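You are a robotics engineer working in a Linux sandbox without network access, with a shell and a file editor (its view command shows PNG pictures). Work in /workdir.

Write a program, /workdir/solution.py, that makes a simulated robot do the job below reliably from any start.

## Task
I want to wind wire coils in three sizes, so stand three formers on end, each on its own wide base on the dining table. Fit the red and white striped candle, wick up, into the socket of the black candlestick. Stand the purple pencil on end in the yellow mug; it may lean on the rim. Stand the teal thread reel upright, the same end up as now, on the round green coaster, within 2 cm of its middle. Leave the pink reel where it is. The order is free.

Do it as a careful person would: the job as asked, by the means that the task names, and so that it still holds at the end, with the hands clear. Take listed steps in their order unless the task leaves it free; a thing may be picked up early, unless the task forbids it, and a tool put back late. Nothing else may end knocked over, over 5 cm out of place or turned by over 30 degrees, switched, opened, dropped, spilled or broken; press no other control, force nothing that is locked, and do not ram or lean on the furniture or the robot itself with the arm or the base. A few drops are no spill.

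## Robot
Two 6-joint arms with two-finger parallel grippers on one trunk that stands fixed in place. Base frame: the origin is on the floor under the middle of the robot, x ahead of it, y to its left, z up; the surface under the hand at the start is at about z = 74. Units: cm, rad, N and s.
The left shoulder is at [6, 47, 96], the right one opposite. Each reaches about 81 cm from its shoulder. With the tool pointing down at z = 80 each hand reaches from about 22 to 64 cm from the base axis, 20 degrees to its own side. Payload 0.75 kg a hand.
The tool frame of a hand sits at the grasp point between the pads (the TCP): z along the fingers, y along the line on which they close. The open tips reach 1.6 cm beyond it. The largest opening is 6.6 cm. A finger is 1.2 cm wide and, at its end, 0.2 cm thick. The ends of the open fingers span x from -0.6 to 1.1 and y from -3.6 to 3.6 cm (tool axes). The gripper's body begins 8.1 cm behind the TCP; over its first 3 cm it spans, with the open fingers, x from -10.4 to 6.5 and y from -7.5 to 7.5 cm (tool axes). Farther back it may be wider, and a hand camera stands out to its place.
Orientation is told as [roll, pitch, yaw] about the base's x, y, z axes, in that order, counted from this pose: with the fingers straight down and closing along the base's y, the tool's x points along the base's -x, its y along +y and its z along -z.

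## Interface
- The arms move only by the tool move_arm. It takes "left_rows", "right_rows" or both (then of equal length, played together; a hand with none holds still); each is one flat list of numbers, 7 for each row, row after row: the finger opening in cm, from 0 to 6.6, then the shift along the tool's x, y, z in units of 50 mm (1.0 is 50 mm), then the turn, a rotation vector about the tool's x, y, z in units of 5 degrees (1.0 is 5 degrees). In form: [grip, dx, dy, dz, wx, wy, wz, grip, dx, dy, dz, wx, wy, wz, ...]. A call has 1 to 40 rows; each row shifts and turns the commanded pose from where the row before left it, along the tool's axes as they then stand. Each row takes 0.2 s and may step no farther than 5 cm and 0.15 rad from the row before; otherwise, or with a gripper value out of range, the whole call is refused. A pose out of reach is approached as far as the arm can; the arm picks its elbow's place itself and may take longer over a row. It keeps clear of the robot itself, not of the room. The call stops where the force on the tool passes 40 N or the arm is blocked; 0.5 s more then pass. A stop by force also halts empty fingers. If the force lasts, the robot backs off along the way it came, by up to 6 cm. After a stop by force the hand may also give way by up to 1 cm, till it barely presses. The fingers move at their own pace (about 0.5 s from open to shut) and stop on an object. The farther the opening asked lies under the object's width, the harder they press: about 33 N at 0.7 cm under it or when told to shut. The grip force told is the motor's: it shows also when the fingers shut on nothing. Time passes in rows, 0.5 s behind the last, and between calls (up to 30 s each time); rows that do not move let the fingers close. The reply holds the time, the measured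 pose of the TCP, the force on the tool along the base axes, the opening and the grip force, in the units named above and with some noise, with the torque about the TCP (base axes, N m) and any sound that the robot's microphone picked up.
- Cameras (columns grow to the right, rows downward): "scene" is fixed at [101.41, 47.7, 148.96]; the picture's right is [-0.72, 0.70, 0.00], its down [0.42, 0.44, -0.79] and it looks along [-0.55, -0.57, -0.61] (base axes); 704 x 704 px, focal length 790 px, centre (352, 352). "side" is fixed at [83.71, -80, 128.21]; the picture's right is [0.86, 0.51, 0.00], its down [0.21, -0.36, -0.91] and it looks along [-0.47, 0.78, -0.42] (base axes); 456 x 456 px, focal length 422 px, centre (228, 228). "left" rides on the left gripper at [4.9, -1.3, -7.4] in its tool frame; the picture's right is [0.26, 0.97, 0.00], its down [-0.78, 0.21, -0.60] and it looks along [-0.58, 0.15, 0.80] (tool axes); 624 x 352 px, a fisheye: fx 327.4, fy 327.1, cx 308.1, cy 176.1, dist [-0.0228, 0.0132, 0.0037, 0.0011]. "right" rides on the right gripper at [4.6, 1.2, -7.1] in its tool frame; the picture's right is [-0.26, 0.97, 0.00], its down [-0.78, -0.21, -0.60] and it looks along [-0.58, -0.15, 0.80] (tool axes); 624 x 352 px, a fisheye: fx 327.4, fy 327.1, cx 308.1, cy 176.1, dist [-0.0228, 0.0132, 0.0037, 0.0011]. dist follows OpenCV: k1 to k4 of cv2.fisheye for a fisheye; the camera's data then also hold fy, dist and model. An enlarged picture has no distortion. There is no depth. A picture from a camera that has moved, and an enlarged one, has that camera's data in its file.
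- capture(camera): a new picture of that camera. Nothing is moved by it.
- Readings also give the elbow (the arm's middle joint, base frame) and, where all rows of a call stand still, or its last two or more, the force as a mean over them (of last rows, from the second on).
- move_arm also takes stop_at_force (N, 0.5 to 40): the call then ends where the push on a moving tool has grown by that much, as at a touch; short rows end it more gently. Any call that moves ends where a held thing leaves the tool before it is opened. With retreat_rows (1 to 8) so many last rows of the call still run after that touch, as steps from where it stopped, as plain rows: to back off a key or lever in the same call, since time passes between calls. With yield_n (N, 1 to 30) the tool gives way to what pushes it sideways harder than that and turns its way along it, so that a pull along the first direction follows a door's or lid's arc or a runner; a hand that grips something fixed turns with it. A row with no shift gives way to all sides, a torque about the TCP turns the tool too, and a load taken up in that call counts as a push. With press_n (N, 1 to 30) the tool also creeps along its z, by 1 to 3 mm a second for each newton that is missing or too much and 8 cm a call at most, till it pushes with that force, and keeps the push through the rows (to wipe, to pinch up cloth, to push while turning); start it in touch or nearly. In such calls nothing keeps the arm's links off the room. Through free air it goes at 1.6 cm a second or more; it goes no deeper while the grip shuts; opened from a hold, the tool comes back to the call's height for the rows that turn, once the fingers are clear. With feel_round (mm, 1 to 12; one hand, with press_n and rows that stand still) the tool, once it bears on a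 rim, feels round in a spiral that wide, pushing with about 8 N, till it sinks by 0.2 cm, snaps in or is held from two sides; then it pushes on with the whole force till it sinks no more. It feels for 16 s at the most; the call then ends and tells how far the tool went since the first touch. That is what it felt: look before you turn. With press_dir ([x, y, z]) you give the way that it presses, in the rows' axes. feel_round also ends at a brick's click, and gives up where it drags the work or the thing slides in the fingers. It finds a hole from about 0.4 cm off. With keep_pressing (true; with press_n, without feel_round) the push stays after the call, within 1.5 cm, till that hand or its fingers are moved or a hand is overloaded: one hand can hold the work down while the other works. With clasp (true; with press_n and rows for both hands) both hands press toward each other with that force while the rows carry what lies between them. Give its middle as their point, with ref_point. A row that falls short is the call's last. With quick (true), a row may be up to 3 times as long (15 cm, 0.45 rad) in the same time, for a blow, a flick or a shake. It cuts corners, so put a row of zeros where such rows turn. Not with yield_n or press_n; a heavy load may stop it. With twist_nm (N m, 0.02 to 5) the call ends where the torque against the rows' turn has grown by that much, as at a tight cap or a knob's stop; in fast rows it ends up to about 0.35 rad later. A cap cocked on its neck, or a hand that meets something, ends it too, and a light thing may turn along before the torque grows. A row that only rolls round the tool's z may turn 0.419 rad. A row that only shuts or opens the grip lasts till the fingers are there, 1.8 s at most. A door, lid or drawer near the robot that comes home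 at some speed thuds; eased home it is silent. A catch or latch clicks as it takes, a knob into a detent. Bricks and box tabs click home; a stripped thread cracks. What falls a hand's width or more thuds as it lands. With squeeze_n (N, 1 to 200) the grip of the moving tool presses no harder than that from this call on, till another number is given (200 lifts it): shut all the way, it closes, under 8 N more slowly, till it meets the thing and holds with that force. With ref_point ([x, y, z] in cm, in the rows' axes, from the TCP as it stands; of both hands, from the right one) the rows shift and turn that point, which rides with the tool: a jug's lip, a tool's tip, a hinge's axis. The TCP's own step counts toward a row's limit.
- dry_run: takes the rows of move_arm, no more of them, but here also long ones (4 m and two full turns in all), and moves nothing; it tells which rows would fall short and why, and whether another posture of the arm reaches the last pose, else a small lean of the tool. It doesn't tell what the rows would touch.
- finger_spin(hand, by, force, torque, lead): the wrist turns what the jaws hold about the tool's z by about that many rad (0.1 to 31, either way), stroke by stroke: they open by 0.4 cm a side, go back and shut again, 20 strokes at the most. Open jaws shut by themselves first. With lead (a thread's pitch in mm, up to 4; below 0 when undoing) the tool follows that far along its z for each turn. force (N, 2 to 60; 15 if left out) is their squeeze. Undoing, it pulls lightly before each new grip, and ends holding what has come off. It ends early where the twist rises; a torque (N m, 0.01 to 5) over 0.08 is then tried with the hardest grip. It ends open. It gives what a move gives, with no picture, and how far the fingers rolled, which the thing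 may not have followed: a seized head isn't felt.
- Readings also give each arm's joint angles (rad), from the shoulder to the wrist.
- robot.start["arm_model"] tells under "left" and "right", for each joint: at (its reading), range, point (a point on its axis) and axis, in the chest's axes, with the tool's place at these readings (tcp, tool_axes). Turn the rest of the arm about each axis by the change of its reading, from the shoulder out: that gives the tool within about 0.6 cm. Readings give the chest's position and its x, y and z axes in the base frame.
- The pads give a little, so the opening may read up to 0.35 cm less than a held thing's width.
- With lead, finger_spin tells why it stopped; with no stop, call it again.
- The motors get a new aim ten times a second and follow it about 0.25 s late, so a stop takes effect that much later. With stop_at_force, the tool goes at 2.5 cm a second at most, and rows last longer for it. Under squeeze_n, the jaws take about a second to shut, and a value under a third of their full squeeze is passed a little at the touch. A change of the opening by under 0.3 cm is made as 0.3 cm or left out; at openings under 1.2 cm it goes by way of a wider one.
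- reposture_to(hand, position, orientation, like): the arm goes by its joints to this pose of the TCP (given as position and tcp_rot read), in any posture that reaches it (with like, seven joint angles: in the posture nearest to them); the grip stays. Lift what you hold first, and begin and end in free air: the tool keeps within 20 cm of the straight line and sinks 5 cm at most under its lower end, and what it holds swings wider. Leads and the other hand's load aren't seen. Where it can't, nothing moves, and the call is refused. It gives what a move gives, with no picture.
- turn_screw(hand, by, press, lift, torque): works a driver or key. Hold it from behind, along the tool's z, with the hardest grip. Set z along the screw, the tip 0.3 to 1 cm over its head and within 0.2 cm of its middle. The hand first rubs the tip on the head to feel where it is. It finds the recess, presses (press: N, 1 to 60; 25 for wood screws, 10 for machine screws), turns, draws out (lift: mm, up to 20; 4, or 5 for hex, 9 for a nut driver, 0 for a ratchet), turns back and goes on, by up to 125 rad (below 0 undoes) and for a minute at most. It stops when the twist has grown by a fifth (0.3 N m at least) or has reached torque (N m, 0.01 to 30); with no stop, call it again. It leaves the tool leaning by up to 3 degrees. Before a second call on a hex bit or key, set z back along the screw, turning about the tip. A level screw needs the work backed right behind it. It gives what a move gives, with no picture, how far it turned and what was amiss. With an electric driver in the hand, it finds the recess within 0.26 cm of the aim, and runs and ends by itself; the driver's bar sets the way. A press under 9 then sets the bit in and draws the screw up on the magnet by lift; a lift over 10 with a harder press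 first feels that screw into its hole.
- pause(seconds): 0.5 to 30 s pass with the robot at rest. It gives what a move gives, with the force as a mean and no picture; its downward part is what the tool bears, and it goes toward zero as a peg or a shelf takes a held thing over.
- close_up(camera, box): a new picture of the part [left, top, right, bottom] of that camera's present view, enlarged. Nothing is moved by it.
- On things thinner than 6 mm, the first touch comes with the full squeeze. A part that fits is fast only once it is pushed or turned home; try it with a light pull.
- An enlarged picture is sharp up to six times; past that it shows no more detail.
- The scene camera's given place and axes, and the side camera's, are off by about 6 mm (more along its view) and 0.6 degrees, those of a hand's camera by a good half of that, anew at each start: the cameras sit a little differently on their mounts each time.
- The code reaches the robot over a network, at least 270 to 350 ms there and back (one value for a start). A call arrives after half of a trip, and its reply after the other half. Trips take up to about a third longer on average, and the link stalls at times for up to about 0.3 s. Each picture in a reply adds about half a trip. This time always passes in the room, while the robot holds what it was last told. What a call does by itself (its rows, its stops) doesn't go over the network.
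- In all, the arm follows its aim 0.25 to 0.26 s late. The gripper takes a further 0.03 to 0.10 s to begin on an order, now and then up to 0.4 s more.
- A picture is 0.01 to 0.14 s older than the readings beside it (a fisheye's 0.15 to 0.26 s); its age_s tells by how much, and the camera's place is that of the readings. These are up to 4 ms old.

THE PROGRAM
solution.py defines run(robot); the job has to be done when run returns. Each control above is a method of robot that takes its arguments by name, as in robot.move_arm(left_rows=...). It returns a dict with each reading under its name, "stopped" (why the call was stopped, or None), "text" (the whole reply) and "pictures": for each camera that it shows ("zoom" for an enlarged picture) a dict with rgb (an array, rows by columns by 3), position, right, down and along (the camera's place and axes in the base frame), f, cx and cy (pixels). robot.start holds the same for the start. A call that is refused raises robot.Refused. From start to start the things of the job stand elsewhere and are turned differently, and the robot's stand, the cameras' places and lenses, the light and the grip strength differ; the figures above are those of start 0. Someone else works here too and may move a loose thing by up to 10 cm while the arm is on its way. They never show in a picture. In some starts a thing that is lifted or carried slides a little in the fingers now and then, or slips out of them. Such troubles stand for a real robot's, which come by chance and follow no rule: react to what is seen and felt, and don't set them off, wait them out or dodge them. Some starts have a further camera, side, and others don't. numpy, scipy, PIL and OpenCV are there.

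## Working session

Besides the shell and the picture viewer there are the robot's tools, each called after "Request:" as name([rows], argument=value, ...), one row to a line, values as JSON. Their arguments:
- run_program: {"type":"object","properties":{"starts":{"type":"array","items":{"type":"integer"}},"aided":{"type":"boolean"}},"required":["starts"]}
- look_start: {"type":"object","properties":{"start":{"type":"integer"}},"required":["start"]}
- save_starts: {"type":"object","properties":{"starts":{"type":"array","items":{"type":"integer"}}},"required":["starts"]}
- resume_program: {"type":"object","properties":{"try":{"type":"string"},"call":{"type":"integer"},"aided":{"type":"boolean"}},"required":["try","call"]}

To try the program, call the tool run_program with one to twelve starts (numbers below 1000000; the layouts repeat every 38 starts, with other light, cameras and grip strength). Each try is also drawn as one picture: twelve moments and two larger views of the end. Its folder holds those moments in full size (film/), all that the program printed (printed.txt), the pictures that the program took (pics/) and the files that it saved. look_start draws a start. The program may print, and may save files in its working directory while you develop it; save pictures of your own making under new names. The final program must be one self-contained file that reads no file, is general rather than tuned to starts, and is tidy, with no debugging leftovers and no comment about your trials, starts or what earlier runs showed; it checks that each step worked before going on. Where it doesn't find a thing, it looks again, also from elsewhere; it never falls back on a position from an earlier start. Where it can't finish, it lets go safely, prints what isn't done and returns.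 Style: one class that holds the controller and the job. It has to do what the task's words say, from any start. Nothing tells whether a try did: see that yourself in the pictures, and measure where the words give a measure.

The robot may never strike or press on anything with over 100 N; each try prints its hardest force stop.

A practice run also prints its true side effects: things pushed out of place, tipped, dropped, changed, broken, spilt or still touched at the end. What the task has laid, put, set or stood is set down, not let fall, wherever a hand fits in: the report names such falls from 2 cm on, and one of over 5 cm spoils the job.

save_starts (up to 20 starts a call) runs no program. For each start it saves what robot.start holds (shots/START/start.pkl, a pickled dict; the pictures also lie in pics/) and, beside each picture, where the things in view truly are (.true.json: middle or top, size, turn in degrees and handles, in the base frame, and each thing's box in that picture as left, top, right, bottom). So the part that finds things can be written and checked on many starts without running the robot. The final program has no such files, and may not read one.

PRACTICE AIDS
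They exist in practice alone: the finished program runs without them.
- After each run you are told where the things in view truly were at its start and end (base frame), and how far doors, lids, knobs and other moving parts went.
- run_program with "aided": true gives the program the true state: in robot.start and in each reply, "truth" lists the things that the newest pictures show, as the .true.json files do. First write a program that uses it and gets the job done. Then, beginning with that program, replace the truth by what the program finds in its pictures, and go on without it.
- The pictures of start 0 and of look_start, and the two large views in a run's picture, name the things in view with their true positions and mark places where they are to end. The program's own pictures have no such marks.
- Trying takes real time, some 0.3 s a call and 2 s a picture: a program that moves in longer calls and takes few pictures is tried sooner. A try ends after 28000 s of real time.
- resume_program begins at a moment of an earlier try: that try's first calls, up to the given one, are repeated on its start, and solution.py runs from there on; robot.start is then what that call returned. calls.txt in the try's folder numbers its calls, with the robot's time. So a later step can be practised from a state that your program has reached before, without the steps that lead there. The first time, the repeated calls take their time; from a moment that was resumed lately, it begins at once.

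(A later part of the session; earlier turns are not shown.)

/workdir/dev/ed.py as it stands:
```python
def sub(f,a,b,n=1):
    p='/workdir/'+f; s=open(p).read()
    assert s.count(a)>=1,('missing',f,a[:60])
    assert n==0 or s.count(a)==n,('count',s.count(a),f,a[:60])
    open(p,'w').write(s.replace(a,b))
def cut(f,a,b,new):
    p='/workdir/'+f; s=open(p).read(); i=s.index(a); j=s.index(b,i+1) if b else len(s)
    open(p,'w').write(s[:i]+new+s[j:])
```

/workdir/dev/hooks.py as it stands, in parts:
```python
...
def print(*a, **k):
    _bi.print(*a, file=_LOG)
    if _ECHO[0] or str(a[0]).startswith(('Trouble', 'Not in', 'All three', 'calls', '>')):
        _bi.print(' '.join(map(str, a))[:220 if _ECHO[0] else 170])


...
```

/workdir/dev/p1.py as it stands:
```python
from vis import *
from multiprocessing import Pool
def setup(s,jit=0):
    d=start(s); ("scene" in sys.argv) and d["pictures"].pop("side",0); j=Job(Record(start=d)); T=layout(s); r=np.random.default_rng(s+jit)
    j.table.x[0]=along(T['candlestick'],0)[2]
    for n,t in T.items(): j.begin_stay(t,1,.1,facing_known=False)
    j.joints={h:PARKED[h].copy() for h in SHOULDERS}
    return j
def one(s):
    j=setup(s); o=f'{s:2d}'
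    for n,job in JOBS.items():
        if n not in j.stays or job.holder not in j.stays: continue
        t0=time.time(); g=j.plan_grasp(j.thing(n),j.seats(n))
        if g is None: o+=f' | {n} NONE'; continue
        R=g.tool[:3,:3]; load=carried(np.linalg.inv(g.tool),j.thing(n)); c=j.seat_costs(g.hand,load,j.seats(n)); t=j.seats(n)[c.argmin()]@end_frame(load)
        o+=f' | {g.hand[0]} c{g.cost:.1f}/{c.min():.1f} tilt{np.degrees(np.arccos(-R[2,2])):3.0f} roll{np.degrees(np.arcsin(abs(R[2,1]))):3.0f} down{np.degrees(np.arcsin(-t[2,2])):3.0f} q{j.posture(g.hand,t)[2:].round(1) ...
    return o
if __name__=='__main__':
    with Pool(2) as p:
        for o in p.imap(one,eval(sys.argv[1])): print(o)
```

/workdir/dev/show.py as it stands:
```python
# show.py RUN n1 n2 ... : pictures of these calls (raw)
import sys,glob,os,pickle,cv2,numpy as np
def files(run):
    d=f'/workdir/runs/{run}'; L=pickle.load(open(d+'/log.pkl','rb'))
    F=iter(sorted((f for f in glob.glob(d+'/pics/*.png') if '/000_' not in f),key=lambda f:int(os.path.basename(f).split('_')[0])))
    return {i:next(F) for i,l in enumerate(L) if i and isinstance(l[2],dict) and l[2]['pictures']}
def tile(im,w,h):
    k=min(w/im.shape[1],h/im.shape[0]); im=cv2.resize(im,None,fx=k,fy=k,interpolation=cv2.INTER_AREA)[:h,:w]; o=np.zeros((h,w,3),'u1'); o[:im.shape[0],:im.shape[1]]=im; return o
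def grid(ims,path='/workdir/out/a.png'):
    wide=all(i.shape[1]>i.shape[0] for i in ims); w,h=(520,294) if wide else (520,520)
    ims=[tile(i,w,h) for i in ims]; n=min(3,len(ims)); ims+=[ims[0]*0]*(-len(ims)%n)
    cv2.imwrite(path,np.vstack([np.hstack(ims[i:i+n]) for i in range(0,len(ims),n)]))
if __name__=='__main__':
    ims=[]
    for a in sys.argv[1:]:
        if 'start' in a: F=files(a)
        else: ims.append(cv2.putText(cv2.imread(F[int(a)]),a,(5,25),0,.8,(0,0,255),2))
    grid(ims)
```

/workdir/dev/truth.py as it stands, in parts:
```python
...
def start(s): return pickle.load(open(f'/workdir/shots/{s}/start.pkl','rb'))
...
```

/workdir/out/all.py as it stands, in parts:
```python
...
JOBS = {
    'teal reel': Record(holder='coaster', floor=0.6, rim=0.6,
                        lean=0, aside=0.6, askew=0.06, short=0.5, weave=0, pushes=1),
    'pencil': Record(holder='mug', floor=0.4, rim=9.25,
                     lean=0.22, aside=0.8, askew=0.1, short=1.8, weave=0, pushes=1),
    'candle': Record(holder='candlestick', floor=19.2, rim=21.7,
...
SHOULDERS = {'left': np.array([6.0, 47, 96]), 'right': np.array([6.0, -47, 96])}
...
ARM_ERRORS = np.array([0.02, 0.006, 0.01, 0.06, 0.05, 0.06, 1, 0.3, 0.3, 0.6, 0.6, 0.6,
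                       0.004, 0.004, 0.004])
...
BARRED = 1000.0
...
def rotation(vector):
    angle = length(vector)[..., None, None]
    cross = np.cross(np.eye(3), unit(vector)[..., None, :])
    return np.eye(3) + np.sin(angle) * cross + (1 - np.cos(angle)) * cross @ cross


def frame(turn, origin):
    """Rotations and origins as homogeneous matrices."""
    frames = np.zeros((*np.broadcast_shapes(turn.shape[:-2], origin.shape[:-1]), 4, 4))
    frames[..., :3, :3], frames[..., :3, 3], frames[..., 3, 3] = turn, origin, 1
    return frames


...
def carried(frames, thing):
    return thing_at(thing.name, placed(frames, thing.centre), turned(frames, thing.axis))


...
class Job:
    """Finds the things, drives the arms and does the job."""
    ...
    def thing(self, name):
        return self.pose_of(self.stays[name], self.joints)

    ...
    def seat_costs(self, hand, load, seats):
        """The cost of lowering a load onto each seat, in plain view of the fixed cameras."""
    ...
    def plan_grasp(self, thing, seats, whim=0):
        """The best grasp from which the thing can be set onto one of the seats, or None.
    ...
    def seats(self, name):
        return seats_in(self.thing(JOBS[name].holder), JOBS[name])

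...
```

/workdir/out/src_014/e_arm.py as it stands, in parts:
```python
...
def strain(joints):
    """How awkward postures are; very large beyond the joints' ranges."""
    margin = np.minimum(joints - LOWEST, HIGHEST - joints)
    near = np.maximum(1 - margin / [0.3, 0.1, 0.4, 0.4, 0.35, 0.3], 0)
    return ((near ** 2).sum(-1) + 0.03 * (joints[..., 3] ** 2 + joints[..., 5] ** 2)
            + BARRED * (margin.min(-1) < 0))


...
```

View /workdir/out/a.png

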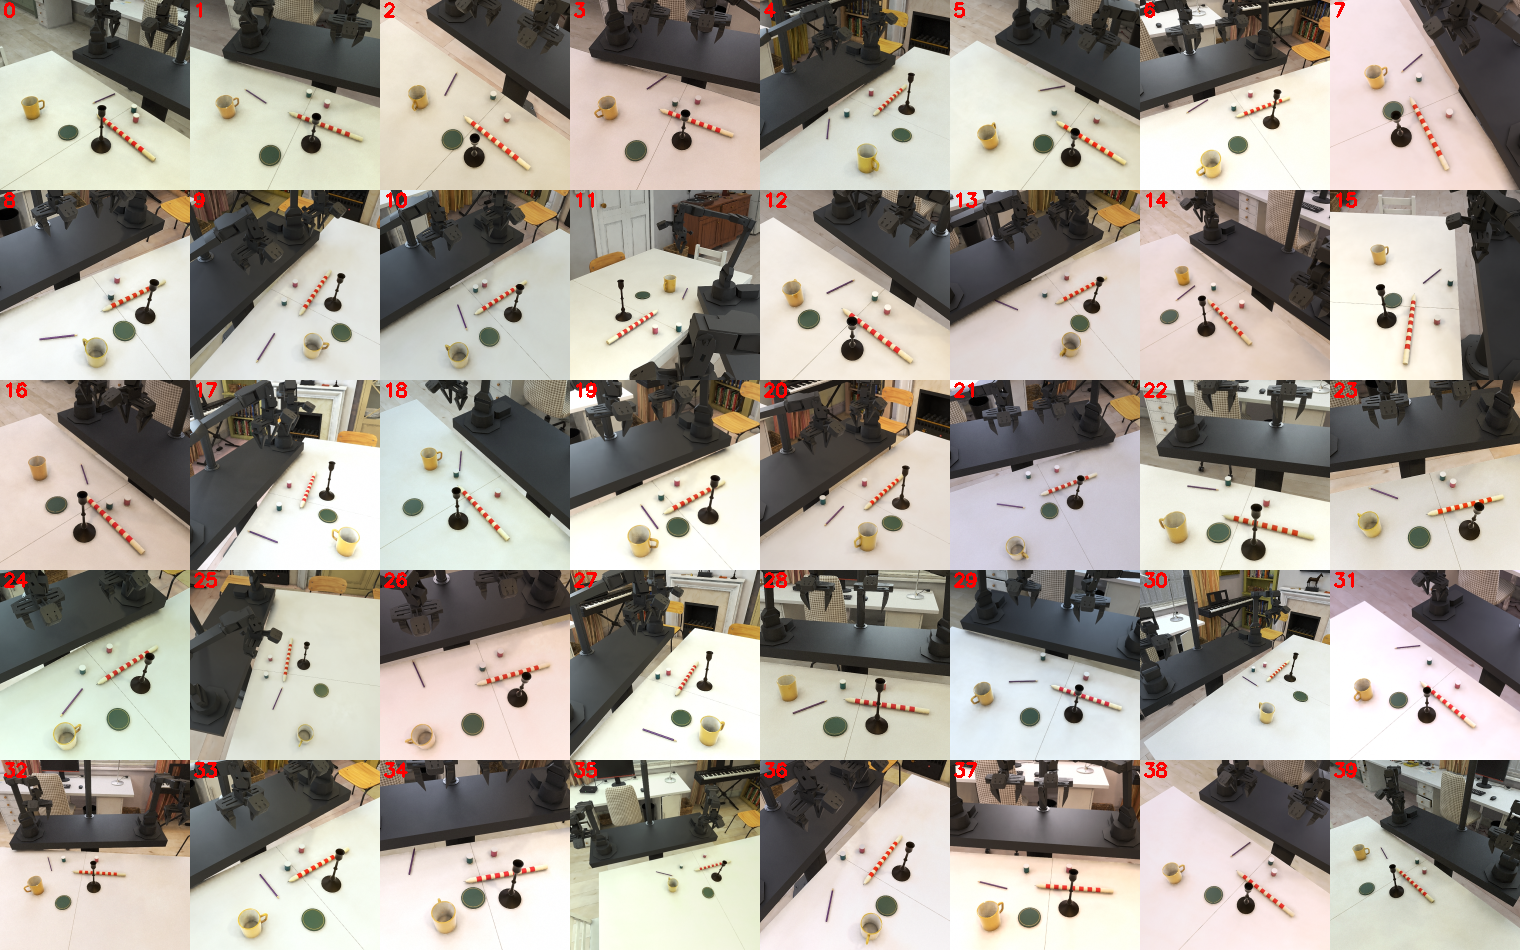

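```bash
cd /workdir/dev; export OMP_NUM_THREADS=1; cat > p2.py <<'EOF'
# how often does a slightly different grip bar the planned set-down?
from p1 import *
def one(a):
    s,k=a; j=setup(s); r=np.random.default_rng(100*s+k); out=[]
    j.fixed=Job(Record(start=start(int(r.integers(40))))).fixed
    if k%2: j.fixed.pop('side')
    for h in SHOULDERS: j.errors[h].x=r.normal(size=15)*ARM_ERRORS*.7
    for n,job in JOBS.items():
        if n not in j.stays or job.holder not in j.stays: continue
        g=j.plan_grasp(j.thing(n),j.seats(n))
        if g is None: out.append((s,k,n,'NONE')); continue
        bad=0
        for _ in range(10):
            load=carried(frame(rotation(r.normal(size=3)*[.015,.025,.015]),r.normal(size=3)*.15)@np.linalg.inv(g.tool),j.thing(n))
            bad+=j.seat_costs(g.hand,load,j.seats(n)).min()>=BARRED
        if bad or g.cost>3.5: out.append((s,k,n,g.hand,round(g.cost,1).item(),int(bad)))
    return out
if __name__=='__main__':
    with Pool(2) as p: print(sum(p.map(one,list(product(range(38),range(6)))),[]))
EOF
python p2.py; cat > e1.py <<'EOF'
from ed import *
sub('src/e_arm.py','''    return ((near ** 2).sum(-1) + 0.03 * (joints[..., 3] ** 2 + joints[..., 5] ** 2)
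            + BARRED * (margin.min(-1) < 0))''','''    return ((near ** 2 + 8 * near ** 6).sum(-1) + BARRED * (margin.min(-1) < 0)
            + 0.03 * (joints[..., 3] ** 2 + joints[..., 5] ** 2))''')
EOF
python e1.py; python p2.py; python - <<'EOF'
import pickle,json
d=pickle.load(open('/workdir/shots/0/start.pkl','rb')); print(str(d['arm_model']['left'])[:900])
print(json.load(open('/workdir/runs/016_start1003/pics/000_scene.json')))
EOF
```

```text
[(12, 0, 'teal reel', 'right', 3.5, 2), (12, 2, 'teal reel', 'right', 3.8, 6), (12, 3, 'teal reel', 'right', 3.7, 3), (12, 4, 'teal reel', 'right', 3.6, 0), (12, 5, 'teal reel', 'right', 3.9, 2)]
[(12, 0, 'teal reel', 'right', 3.5, 2), (12, 1, 'teal reel', 'right', 3.7, 0), (12, 2, 'teal reel', 'right', 3.9, 6), (12, 3, 'teal reel', 'right', 3.7, 3), (12, 4, 'teal reel', 'right', 3.6, 0), (12, 5, 'teal reel', 'right', 4.0, 2)]
{'at': [1.05278, 0.32847, 0.0, 0.92764, -0.00052, 1.89857, 1.05156], 'range': [[-3.05433, 3.05433], [-1.81514, 1.22173], [0.0, 0.0], [0.03491, 3.10669], [-3.05433, 3.05433], [-1.8326, 2.19911], [-3.05433, 3.05433]], 'point': [[6.0, 47.0, -4.8], [6.0, 47.0, 0.0], [6.0, 47.0, 0.0], [13.58, 33.7, 26.48], [23.0, 17.17, 32.67], [27.71, 8.91, 35.76], [27.64, 9.03, 25.29]], 'axis': [[0.0, 0.0, -1.0], [0.8688, 0.4951, 0.0], [0.0, 0.0, 0.0], [0.8688, 0.4951, 0.0], [-0.4708, 0.8261, -0.3096], [0.8687, 0.4953, 0.0005], [0.006, -0.0116, 0.9999]], 'slides': [False, False, False, False, False, False, False], 'tcp': [27.59, 9.14, 15.79], 'tool_axes': [[-1.0, 0.0003, 0.0052], [0.0003, 0.9999, 0.0116], [-0.0052, 0.0116, -0.9999]]}
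{'position': [72.14, -65.4, 202.04], 'right': [0.8897, 0.4565, 0.0], 'down': [0.3893, -0.7586, -0.5225], 'along': [-0.2385, 0.4649, -0.8527], 'f': 963.1, 'cx': 352.0, 'cy': 352.0, 'age_s': 0.093}
```

```bash
cd /workdir/dev; export OMP_NUM_THREADS=1; python - <<'EOF'
import json,glob,numpy as np,cv2
from show import grid
L=np.array([80,0,160.]); C=[]
for f in glob.glob('/workdir/runs/01[1-6]*/pics/*_[lr]*.json')+glob.glob('/workdir/runs/01[1-6]*/pics/000_s*.json'):
    j=json.load(open(f)); d=L-j['position']; d/=np.linalg.norm(d); z=d@j['along']
    if z>0: C.append((max(abs(np.arctan2(d@j['right'],z))/(.9 if 'dist' in j else .45),abs(np.arctan2(d@j['down'],z))/.5),f))
C.sort(); seen=set(); F=[]
for c,f in C:
    k=f.split('/')[3]
    if k not in seen: seen.add(k); F.append(f); print(round(c,2),f)
    if len(F)==6: break
grid([cv2.imread(f[:-4]+'png') for f in F])
EOF
```

```text
0.17 /workdir/runs/016_start1024/pics/170_left.json
0.23 /workdir/runs/016_start1027/pics/168_left.json
0.43 /workdir/runs/011_start15/pics/185_left.json
0.46 /workdir/runs/014_start24/pics/207_left.json
0.47 /workdir/runs/015_start61/pics/148_left.json
0.47 /workdir/runs/016_start1003/pics/301_left.json
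```

View /workdir/out/a.png

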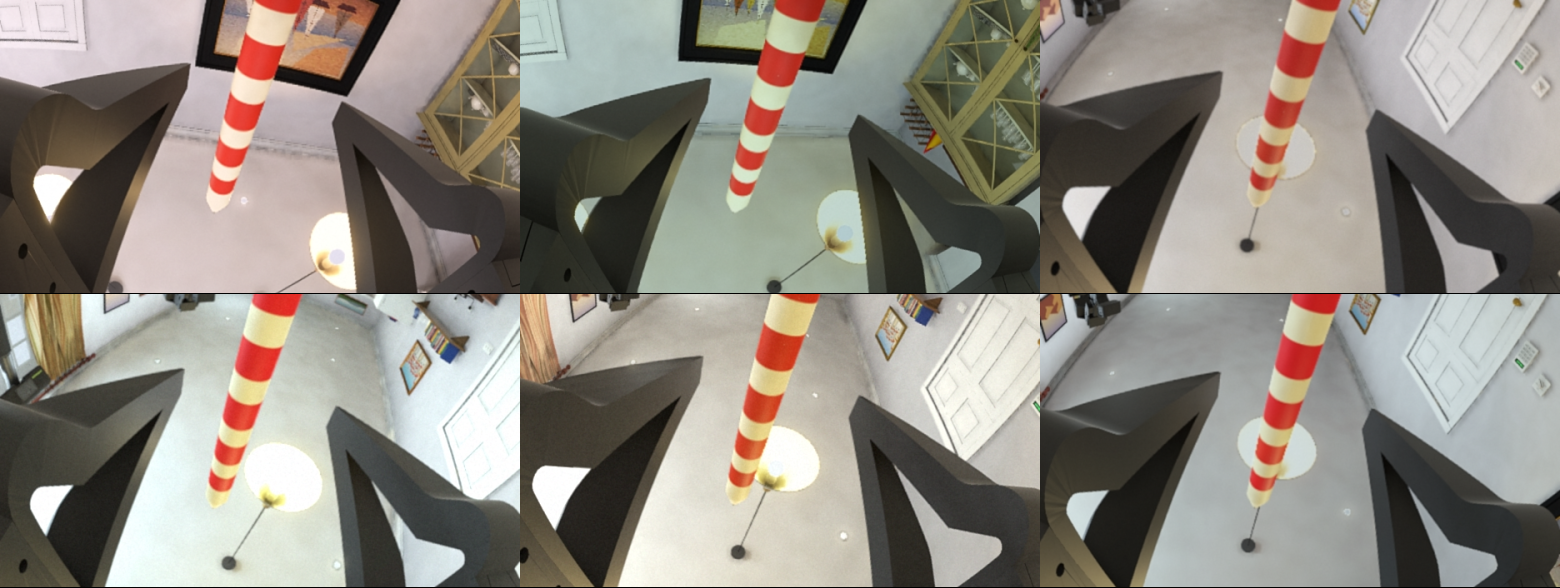

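```bash
cd /workdir && ls runs | grep ^016 && ls runs/016_start1000 runs/016_start1000/film && wc -l src/* solution.py
```

```text
016_start1000
016_start1003
016_start1006
016_start1009
016_start1012
016_start1015
016_start1018
016_start1021
016_start1024
016_start1027
016_start1030
016_start1033
runs/016_start1000:
calls.txt
film
film.png
pics
printed.txt
solution.py

runs/016_start1000/film:
00_0s.png
01_20s.png
02_61s.png
03_86s.png
04_114s.png
05_128s.png
06_171s.png
07_211s.png
08_242s.png
09_290s.png
10_363s.png
11_389s.png
    17 src/a_head.py
    95 src/b_consts.py
   107 src/c_geometry.py
   309 src/d_vision.py
    68 src/e_arm.py
    80 src/f_grasp.py
   555 src/g_class.py
   229 src/h_job.py
     2 src/x_run.py
  1459 solution.py
  2921 total
```

```bash
cd /workdir && cat src/b_consts* src/e_arm* src/f_grasp*
```

```text
# ---------------------------------------------------------------------------- the things

# What goes where, in the order of the work: the holder, the heights of its floor and its rim,
# how far the thing is leant as it is set down, how far aside, askew and short of the floor it may
# then seem, how wide it is weaved to find its way in, and how many ever harder pushes it gets.
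JOBS = {
    'teal reel': Record(holder='coaster', floor=0.6, rim=0.6,
                        lean=0, aside=0.6, askew=0.06, short=0.5, weave=0, pushes=1),
    'pencil': Record(holder='mug', floor=0.4, rim=9.25,
                     lean=0.22, aside=0.8, askew=0.1, short=1.8, weave=0, pushes=1),
    'candle': Record(holder='candlestick', floor=19.2, rim=21.7,
                     lean=0, aside=0.15, askew=0.02, short=0.3, weave=0.25, pushes=3),
}

# Profiles, from the foot on: height along the axis, radius, colour up to the next entry.
STRIPE = 3.89
PROFILES = {
    'candlestick': [(h, r, 'black') for h, r in (
        (0, 0), (0.01, 4.45), (0.5, 4.46), (1.84, 1.99), (3.52, 0.78), (5.0, 1.18), (6.5, 0.485),
        (11.0, 0.485), (11.7, 0.885), (12.52, 0.485), (17.0, 0.485), (17.8, 1.055), (18.86, 1.4),
        (18.87, 1.48), (21.64, 1.48), (22.1, 1.78), (22.11, 0))],
    'mug': [(0, 0, ''), (0.01, 3.7, ''), (9.19, 4.06, 'yellow'), (9.2, 3.69, ''),
            (0.41, 3.3, ''), (0.4, 0, '')],
    'coaster': [(0, 0, ''), (0.01, 4.74, 'green'), (0.59, 4.76, 'green'), (0.6, 0, '')],
    'candle': [(0, 0, ''), (0.01, 1.0, ''),
               *((h + STRIPE * i, 1.077, colour) for i in range(7)
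                 for h, colour in ((5.915, 'red'), (8.065, ''))),
               (33.9, 1.05, ''), (36, 0.4, ''), (36.01, 0, '')],
    'pencil': [(0, 0, 'purple'), (0.01, 0.375, 'purple'), (14.39, 0.375, ''), (15.7, 0.1, ''),
               (15.71, 0, '')],
    **{f'{colour} reel': [(0, 0, ''), (0.01, 1.5, ''), (0.45, 1.5, ''), (0.46, 1.4, colour),
                          (4.04, 1.4, ''), (4.05, 1.5, ''), (4.49, 1.5, ''), (4.5, 0, '')]
       for colour in ('teal', 'pink')},
}
RODS = ('candle', 'pencil')
# The table's rough height, and the step in which it is searched.
TABLE, CELL = 74.0, 1 / 3

# Hue (degrees), saturation and value ranges, after balancing the table to white.
COLOURS = {
    'red': ((-22, 27), (0.55, 1), (0.3, 9)),
    'pink': ((-35, 14), (0.25, 0.66), (0.3, 0.9)),
    'purple': ((250, 345), (0.11, 1), (0.1, 0.75)),
    'teal': ((127, 215), (0.11, 1), (0.07, 0.8)),
    'green': ((60, 178), (0.07, 0.6), (0.08, 0.64)),
    'yellow': ((24, 62), (0.15, 1), (0.45, 9)),
    'black': ((-15, 70), (0.16, 1), (0, 0.36)),
    'cream': ((20, 80), (0.09, 0.62), (0.45, 9)),
    'pale': ((0, 360), (0, 0.45), (0.62, 9)),
}

# ---------------------------------------------------------------------------- the robot

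SHOULDERS = {'left': np.array([6.0, 47, 96]), 'right': np.array([6.0, -47, 96])}
UPPER_ARM, FOREARM, HAND = 30.594, 30.0, 19.97
JOINT_AXES = np.array([UP, LEFT, LEFT, UP, LEFT, UP])
# The joints' ranges in use; they keep the elbow and the wrist bent.
LOWEST = np.array([-2.2, -0.7, 0.25, -2.92, 0.22, -2.92])
HIGHEST = np.array([2.2, 1.39, 2.6, 2.92, 2.15, 2.92])
# By about how much a joint's aim has to lead it: against its weight, and against its friction.
SAG = np.array([0, -0.014, -0.003, 0, 0, 0])
SLACK = np.array([0.0026, 0.02, 0.007, 0.004, 0.004, 0.004])
PARKED = {hand: np.array([inward, -0.25, 1.6, 0, 1.6, 0])
          for hand, inward in (('left', -0.8), ('right', 0.8))}
FINGERS_DOWN = np.diag([-1.0, 1, -1])
SHELF = np.array([[-25, -60, 77.8], [18, 60, 83.3]])
OPEN, TIP = 6.6, 1.6
HAND_EYE = np.array([4.8, 0, -7.3])
# Outline of an open finger as its hand's camera sees it, in tool axes.
FINGER = np.array([[-1.0, 3.3, -1.3], [-0.49, 3.3, TIP], [0.5, 3.3, TIP], [0.5, 3.4, TIP],
                   [1.29, 3.98, -1.3]])
# Cross sections of a finger: z, the range of x, and the range of y counted from its pad.
FINGER_SECTIONS = np.array([[-7, -2.4, 1.9, 0.7, 2.4], [-5.2, -2.4, 2.7, 0.6, 2.45],
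                            [-4.4, -2.1, 2.45, 0.45, 2.5], [-4, -1.9, 2, 0.35, 2.4],
                            [-1.3, -1.05, 1.3, 0.05, 1.6], [TIP, -0.5, 0.5, 0.05, 0.25]])
# Balls (x, y, z, radius) that cover a finger, with y counted from its pad, and the gripper's body.
FINGER_BALLS = np.array([[x * side, y, z, r] for side in (-1, 1) for x, y, z, r in (
    (0.3, 0.1, 1.3, 0.4), (0.3, 0.3, 0, 0.8), (0.5, 0.5, -1.6, 1.2), (0.9, 0.9, -3.8, 1.8),
    (1.2, 1.2, -6.5, 2.5))])
BODY_BALLS = np.array([*([0, y, -9.5, 2.9] for y in (-6, -3, 0, 3, 6)), [4.9, 0, -8.5, 2.8],
                       [-5, 0, -12, 3.3], [-8.6, 0, -12, 4.4], [0, 0, -13, 3.9], [0, 0, -17, 4]])
# Expected errors of a fixed camera (shift, turn) and of an arm (joints, shoulder, tool, camera).
CAMERA_ERRORS = np.repeat([0.45, 0.007], 3)
ARM_ERRORS = np.array([0.02, 0.006, 0.01, 0.06, 0.05, 0.06, 1, 0.3, 0.3, 0.6, 0.6, 0.6,
                       0.004, 0.004, 0.004])
# The misfit, in standard deviations, beyond which a sighting does not agree with the others.
MISFIT = 8.0
# The cost of a move that cannot be made.
BARRED = 1000.0
# Speeds, as shares of what the tool may do in one row.
BRISK, SLOW, GROPING = 0.6, 0.2, 0.03
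# From how far a grasp is approached, and how high over a rim a thing is looked at.
APPROACH, HOVER = 8.0, 5.5


# ---------------------------------------------------------------------------- the arms

def other_hand(hand):
    return 'left' if hand == 'right' else 'right'


def arm_at(hand, joints, errors=np.zeros(15)):
    """Shoulder, elbow, wrist and tool frame of an arm with these errors."""
    angles = (joints + errors[..., :6])[..., None] * JOINT_AXES
    waist, raised, bent, rolled, pitched, spun = np.moveaxis(rotation(angles), -3, 0)
    upper = waist @ raised
    lower = upper @ bent
    tool = lower @ rolled @ pitched @ spun
    shoulder = SHOULDERS[hand] + errors[..., 6:9]
    elbow = shoulder + UPPER_ARM * upper[..., 2]
    wrist = elbow + FOREARM * lower[..., 2]
    return Record(shoulder=shoulder, elbow=elbow, wrist=wrist,
                  tool=frame(tool, wrist + turned(tool, HAND * UP + errors[..., 9:12])))


def joints_for(hand, tool, errors=np.zeros(15)):
    """The joints that give these tool frames; the elbow comes out straight beyond the reach."""
    reach = placed(tool, -HAND * UP - errors[9:12]) - SHOULDERS[hand] - errors[6:9]
    cosine = (length(reach) ** 2 - UPPER_ARM ** 2 - FOREARM ** 2) / (2 * UPPER_ARM * FOREARM)
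    bend = np.arccos(np.clip(cosine, -1, 1))
    waist = np.arctan2(reach[..., 1], reach[..., 0])
    raised = (np.arctan2(length(reach[..., :2]), reach[..., 2])
              - np.arctan2(FOREARM * np.sin(bend), UPPER_ARM + FOREARM * np.cos(bend)))
    wrist = (rotation(np.multiply.outer(-raised - bend, LEFT))
             @ rotation(np.multiply.outer(-waist, UP)) @ tool[..., :3, :3])
    return np.stack([waist, raised, bend, np.arctan2(wrist[..., 1, 2], wrist[..., 0, 2]),
                     np.arccos(np.clip(wrist[..., 2, 2], -1, 1)),
                     np.arctan2(wrist[..., 2, 1], -wrist[..., 2, 0])], -1) - errors[:6]


def strain(joints):
    """How awkward postures are; very large beyond the joints' ranges."""
    margin = np.minimum(joints - LOWEST, HIGHEST - joints)
    near = np.maximum(1 - margin / [0.3, 0.1, 0.4, 0.4, 0.35, 0.3], 0)
    return ((near ** 2 + 8 * near ** 6).sum(-1) + BARRED * (margin.min(-1) < 0)
            + 0.03 * (joints[..., 3] ** 2 + joints[..., 5] ** 2))


def row_shares(hand, postures):
    """The steps between postures, as shares of what the tool may do in one row."""
    tools = arm_at(hand, postures).tool
    turns = Rotation.from_matrix(tools[:, :3, :3])
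    return np.maximum(length(np.diff(tools[:, :3, 3], axis=0)) / 5,
                      (turns[:-1].inv() * turns[1:]).magnitude() / 0.15)


def read_tool(reply, hand):
    """A hand's tool frame as the robot reads it."""
    turn = Rotation.from_euler('xyz', reply[f'{hand}_tcp_rot']).as_matrix() @ FINGERS_DOWN
    return frame(turn, np.array(reply[f'{hand}_position']))


def hand_span(tool):
    """Points around the fingertips, for comparing tool frames in both place and turn."""
    return placed(tool, 3 * np.eye(3))


def hand_balls(opening):
    """Balls that cover the gripper's body and then its fingers, in tool axes."""
    finger = FINGER_BALLS + [0, opening / 2, 0, 0]
    return np.vstack([BODY_BALLS, finger, finger * [1, -1, 1, 1]])


def approach_opening(thing):
    return 2 * thing.shape.radius + (1.5 if thing.name in RODS else 2.0)


def grasps_of(thing):
    """Ways to pinch a thing: the tool frames, and how much each is to be avoided."""
    shape, upright = thing.shape, thing.axis[2] > 0.7
    bearing = np.arctan2(thing.axis[1], thing.axis[0])
    heights = {'candle': [17.5], 'pencil': [3.2, 12.5]}.get(thing.name, [2.7 if upright else 2.3])
    yaw, roll, pitch, h = np.array(list(product(
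        circle(24) if upright else [bearing, bearing + np.pi],
        [0] if upright else np.linspace(-0.3, 0.3, 7), np.linspace(-1, 1, 11), heights))).T
    slope = 0 if upright else -np.arcsin(thing.axis[2]) * np.cos(yaw - bearing)
    level = rotation(np.outer(roll, AHEAD)) @ rotation(np.outer(pitch, LEFT)) @ FINGERS_DOWN
    turns = rotation(np.outer(yaw, UP)) @ rotation(np.outer(slope, LEFT)) @ level
    # The fingers go as deep as the lowest corner of their tips allows over the table.
    lowest = TIP * level[:, 2, 2] - np.abs(level[:, 2, :2]) @ [0.5, approach_opening(thing) / 2]
    room = (h if upright else shape.radius) - min(0.25 * shape.radius, 0.2)
    depth = np.maximum((lowest + room) / level[:, 2, 2], 0.4)
    tools = frame(turns, along(thing, h) - depth[:, None] * turns[:, :, 2])
    flank_in_view = length(np.cross(unit(placed(tools, HAND_EYE) - thing.centre), thing.axis))
    return tools, (0.6 * pitch ** 2 + 12 * roll ** 2 + 3 * np.maximum(depth - 0.9, 0) ** 2
                   + 0.5 * crowding(flank_in_view, 0.4) + BARRED * (depth > TIP))


def end_frame(held):
    """The tool frame as seen from the lower end of a held thing, whose axis is then z."""
    ends = along(held, [0, held.shape.length])
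    if held.name == 'pencil':
        ends = ends[np.argsort(-length(ends))]
    up = unit(ends[1] - ends[0])
    across = unit(LEFT - up[1] * up)
    turn = np.array([np.cross(across, up), across, up])
    return frame(turn, -turn @ ends[0])


def seats_in(holder, job):
    """Frames for the lower end of a thing that is set into its holder, from all sides."""
    turns = (rotation(np.outer(circle(36), UP))[:, None]
             @ rotation(np.outer(np.unique([-job.lean, job.lean]), LEFT))).reshape(-1, 3, 3)
    aside = (job.rim - job.floor) / 2 * turns[:, :, 2] * [1, 1, 0]
    return frame(turns, along(holder, job.floor) - aside)


def guesses_in(holder, name):
    """Poses in which a thing comes to rest in its holder."""
    floor = along(holder, JOBS[name].floor)
    if name != 'pencil':
        return [thing_on(name, floor, UP)]
    leaning = [thing_on(name, floor - 2.5 * way, UP + 0.62 * way) for way in heading(circle(12))]
    return leaning + [thing_on(name, along(one, one.shape.length), -one.axis) for one in leaning]


def guesses_swung(tool, held):
    """Poses into which a held thing may have swung between the pads, the nearest first."""
    turns = rotation(np.outer(sorted(np.linspace(-1.4, 1.4, 15), key=abs), LEFT))
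    return [carried(tool @ frame(turn, UP - turn @ UP), held) for turn in turns]


def bulk_of(thing):
    """Cylinders (both ends, radius) that cover a thing; a mug's handle may be on any side."""
    parts = {'candlestick': [(0, 1.6, 4.5), (0, 22.2, 1.8)], 'mug': [(0, 9.3, 4.1), (2, 8, 7)]}
    return [(*along(thing, [low, high]), radius) for low, high, radius
            in parts.get(thing.name, [(0, thing.shape.length, thing.shape.radius)])]


def crowding(gap, wanted):
    return 3 * np.maximum(1 - gap / wanted, 0) ** 2


def damped(misfit):
    """Weigh a misfit down by how large its first row is, so that a false one does no harm."""
    return misfit / np.sqrt(1 + misfit[0] @ misfit[0] / 12)


def unknowns(expected, spread):
    """Values for the adjustment to find."""
    return Record(x=np.array(expected, float), expected=np.array(expected, float), spread=spread)
```

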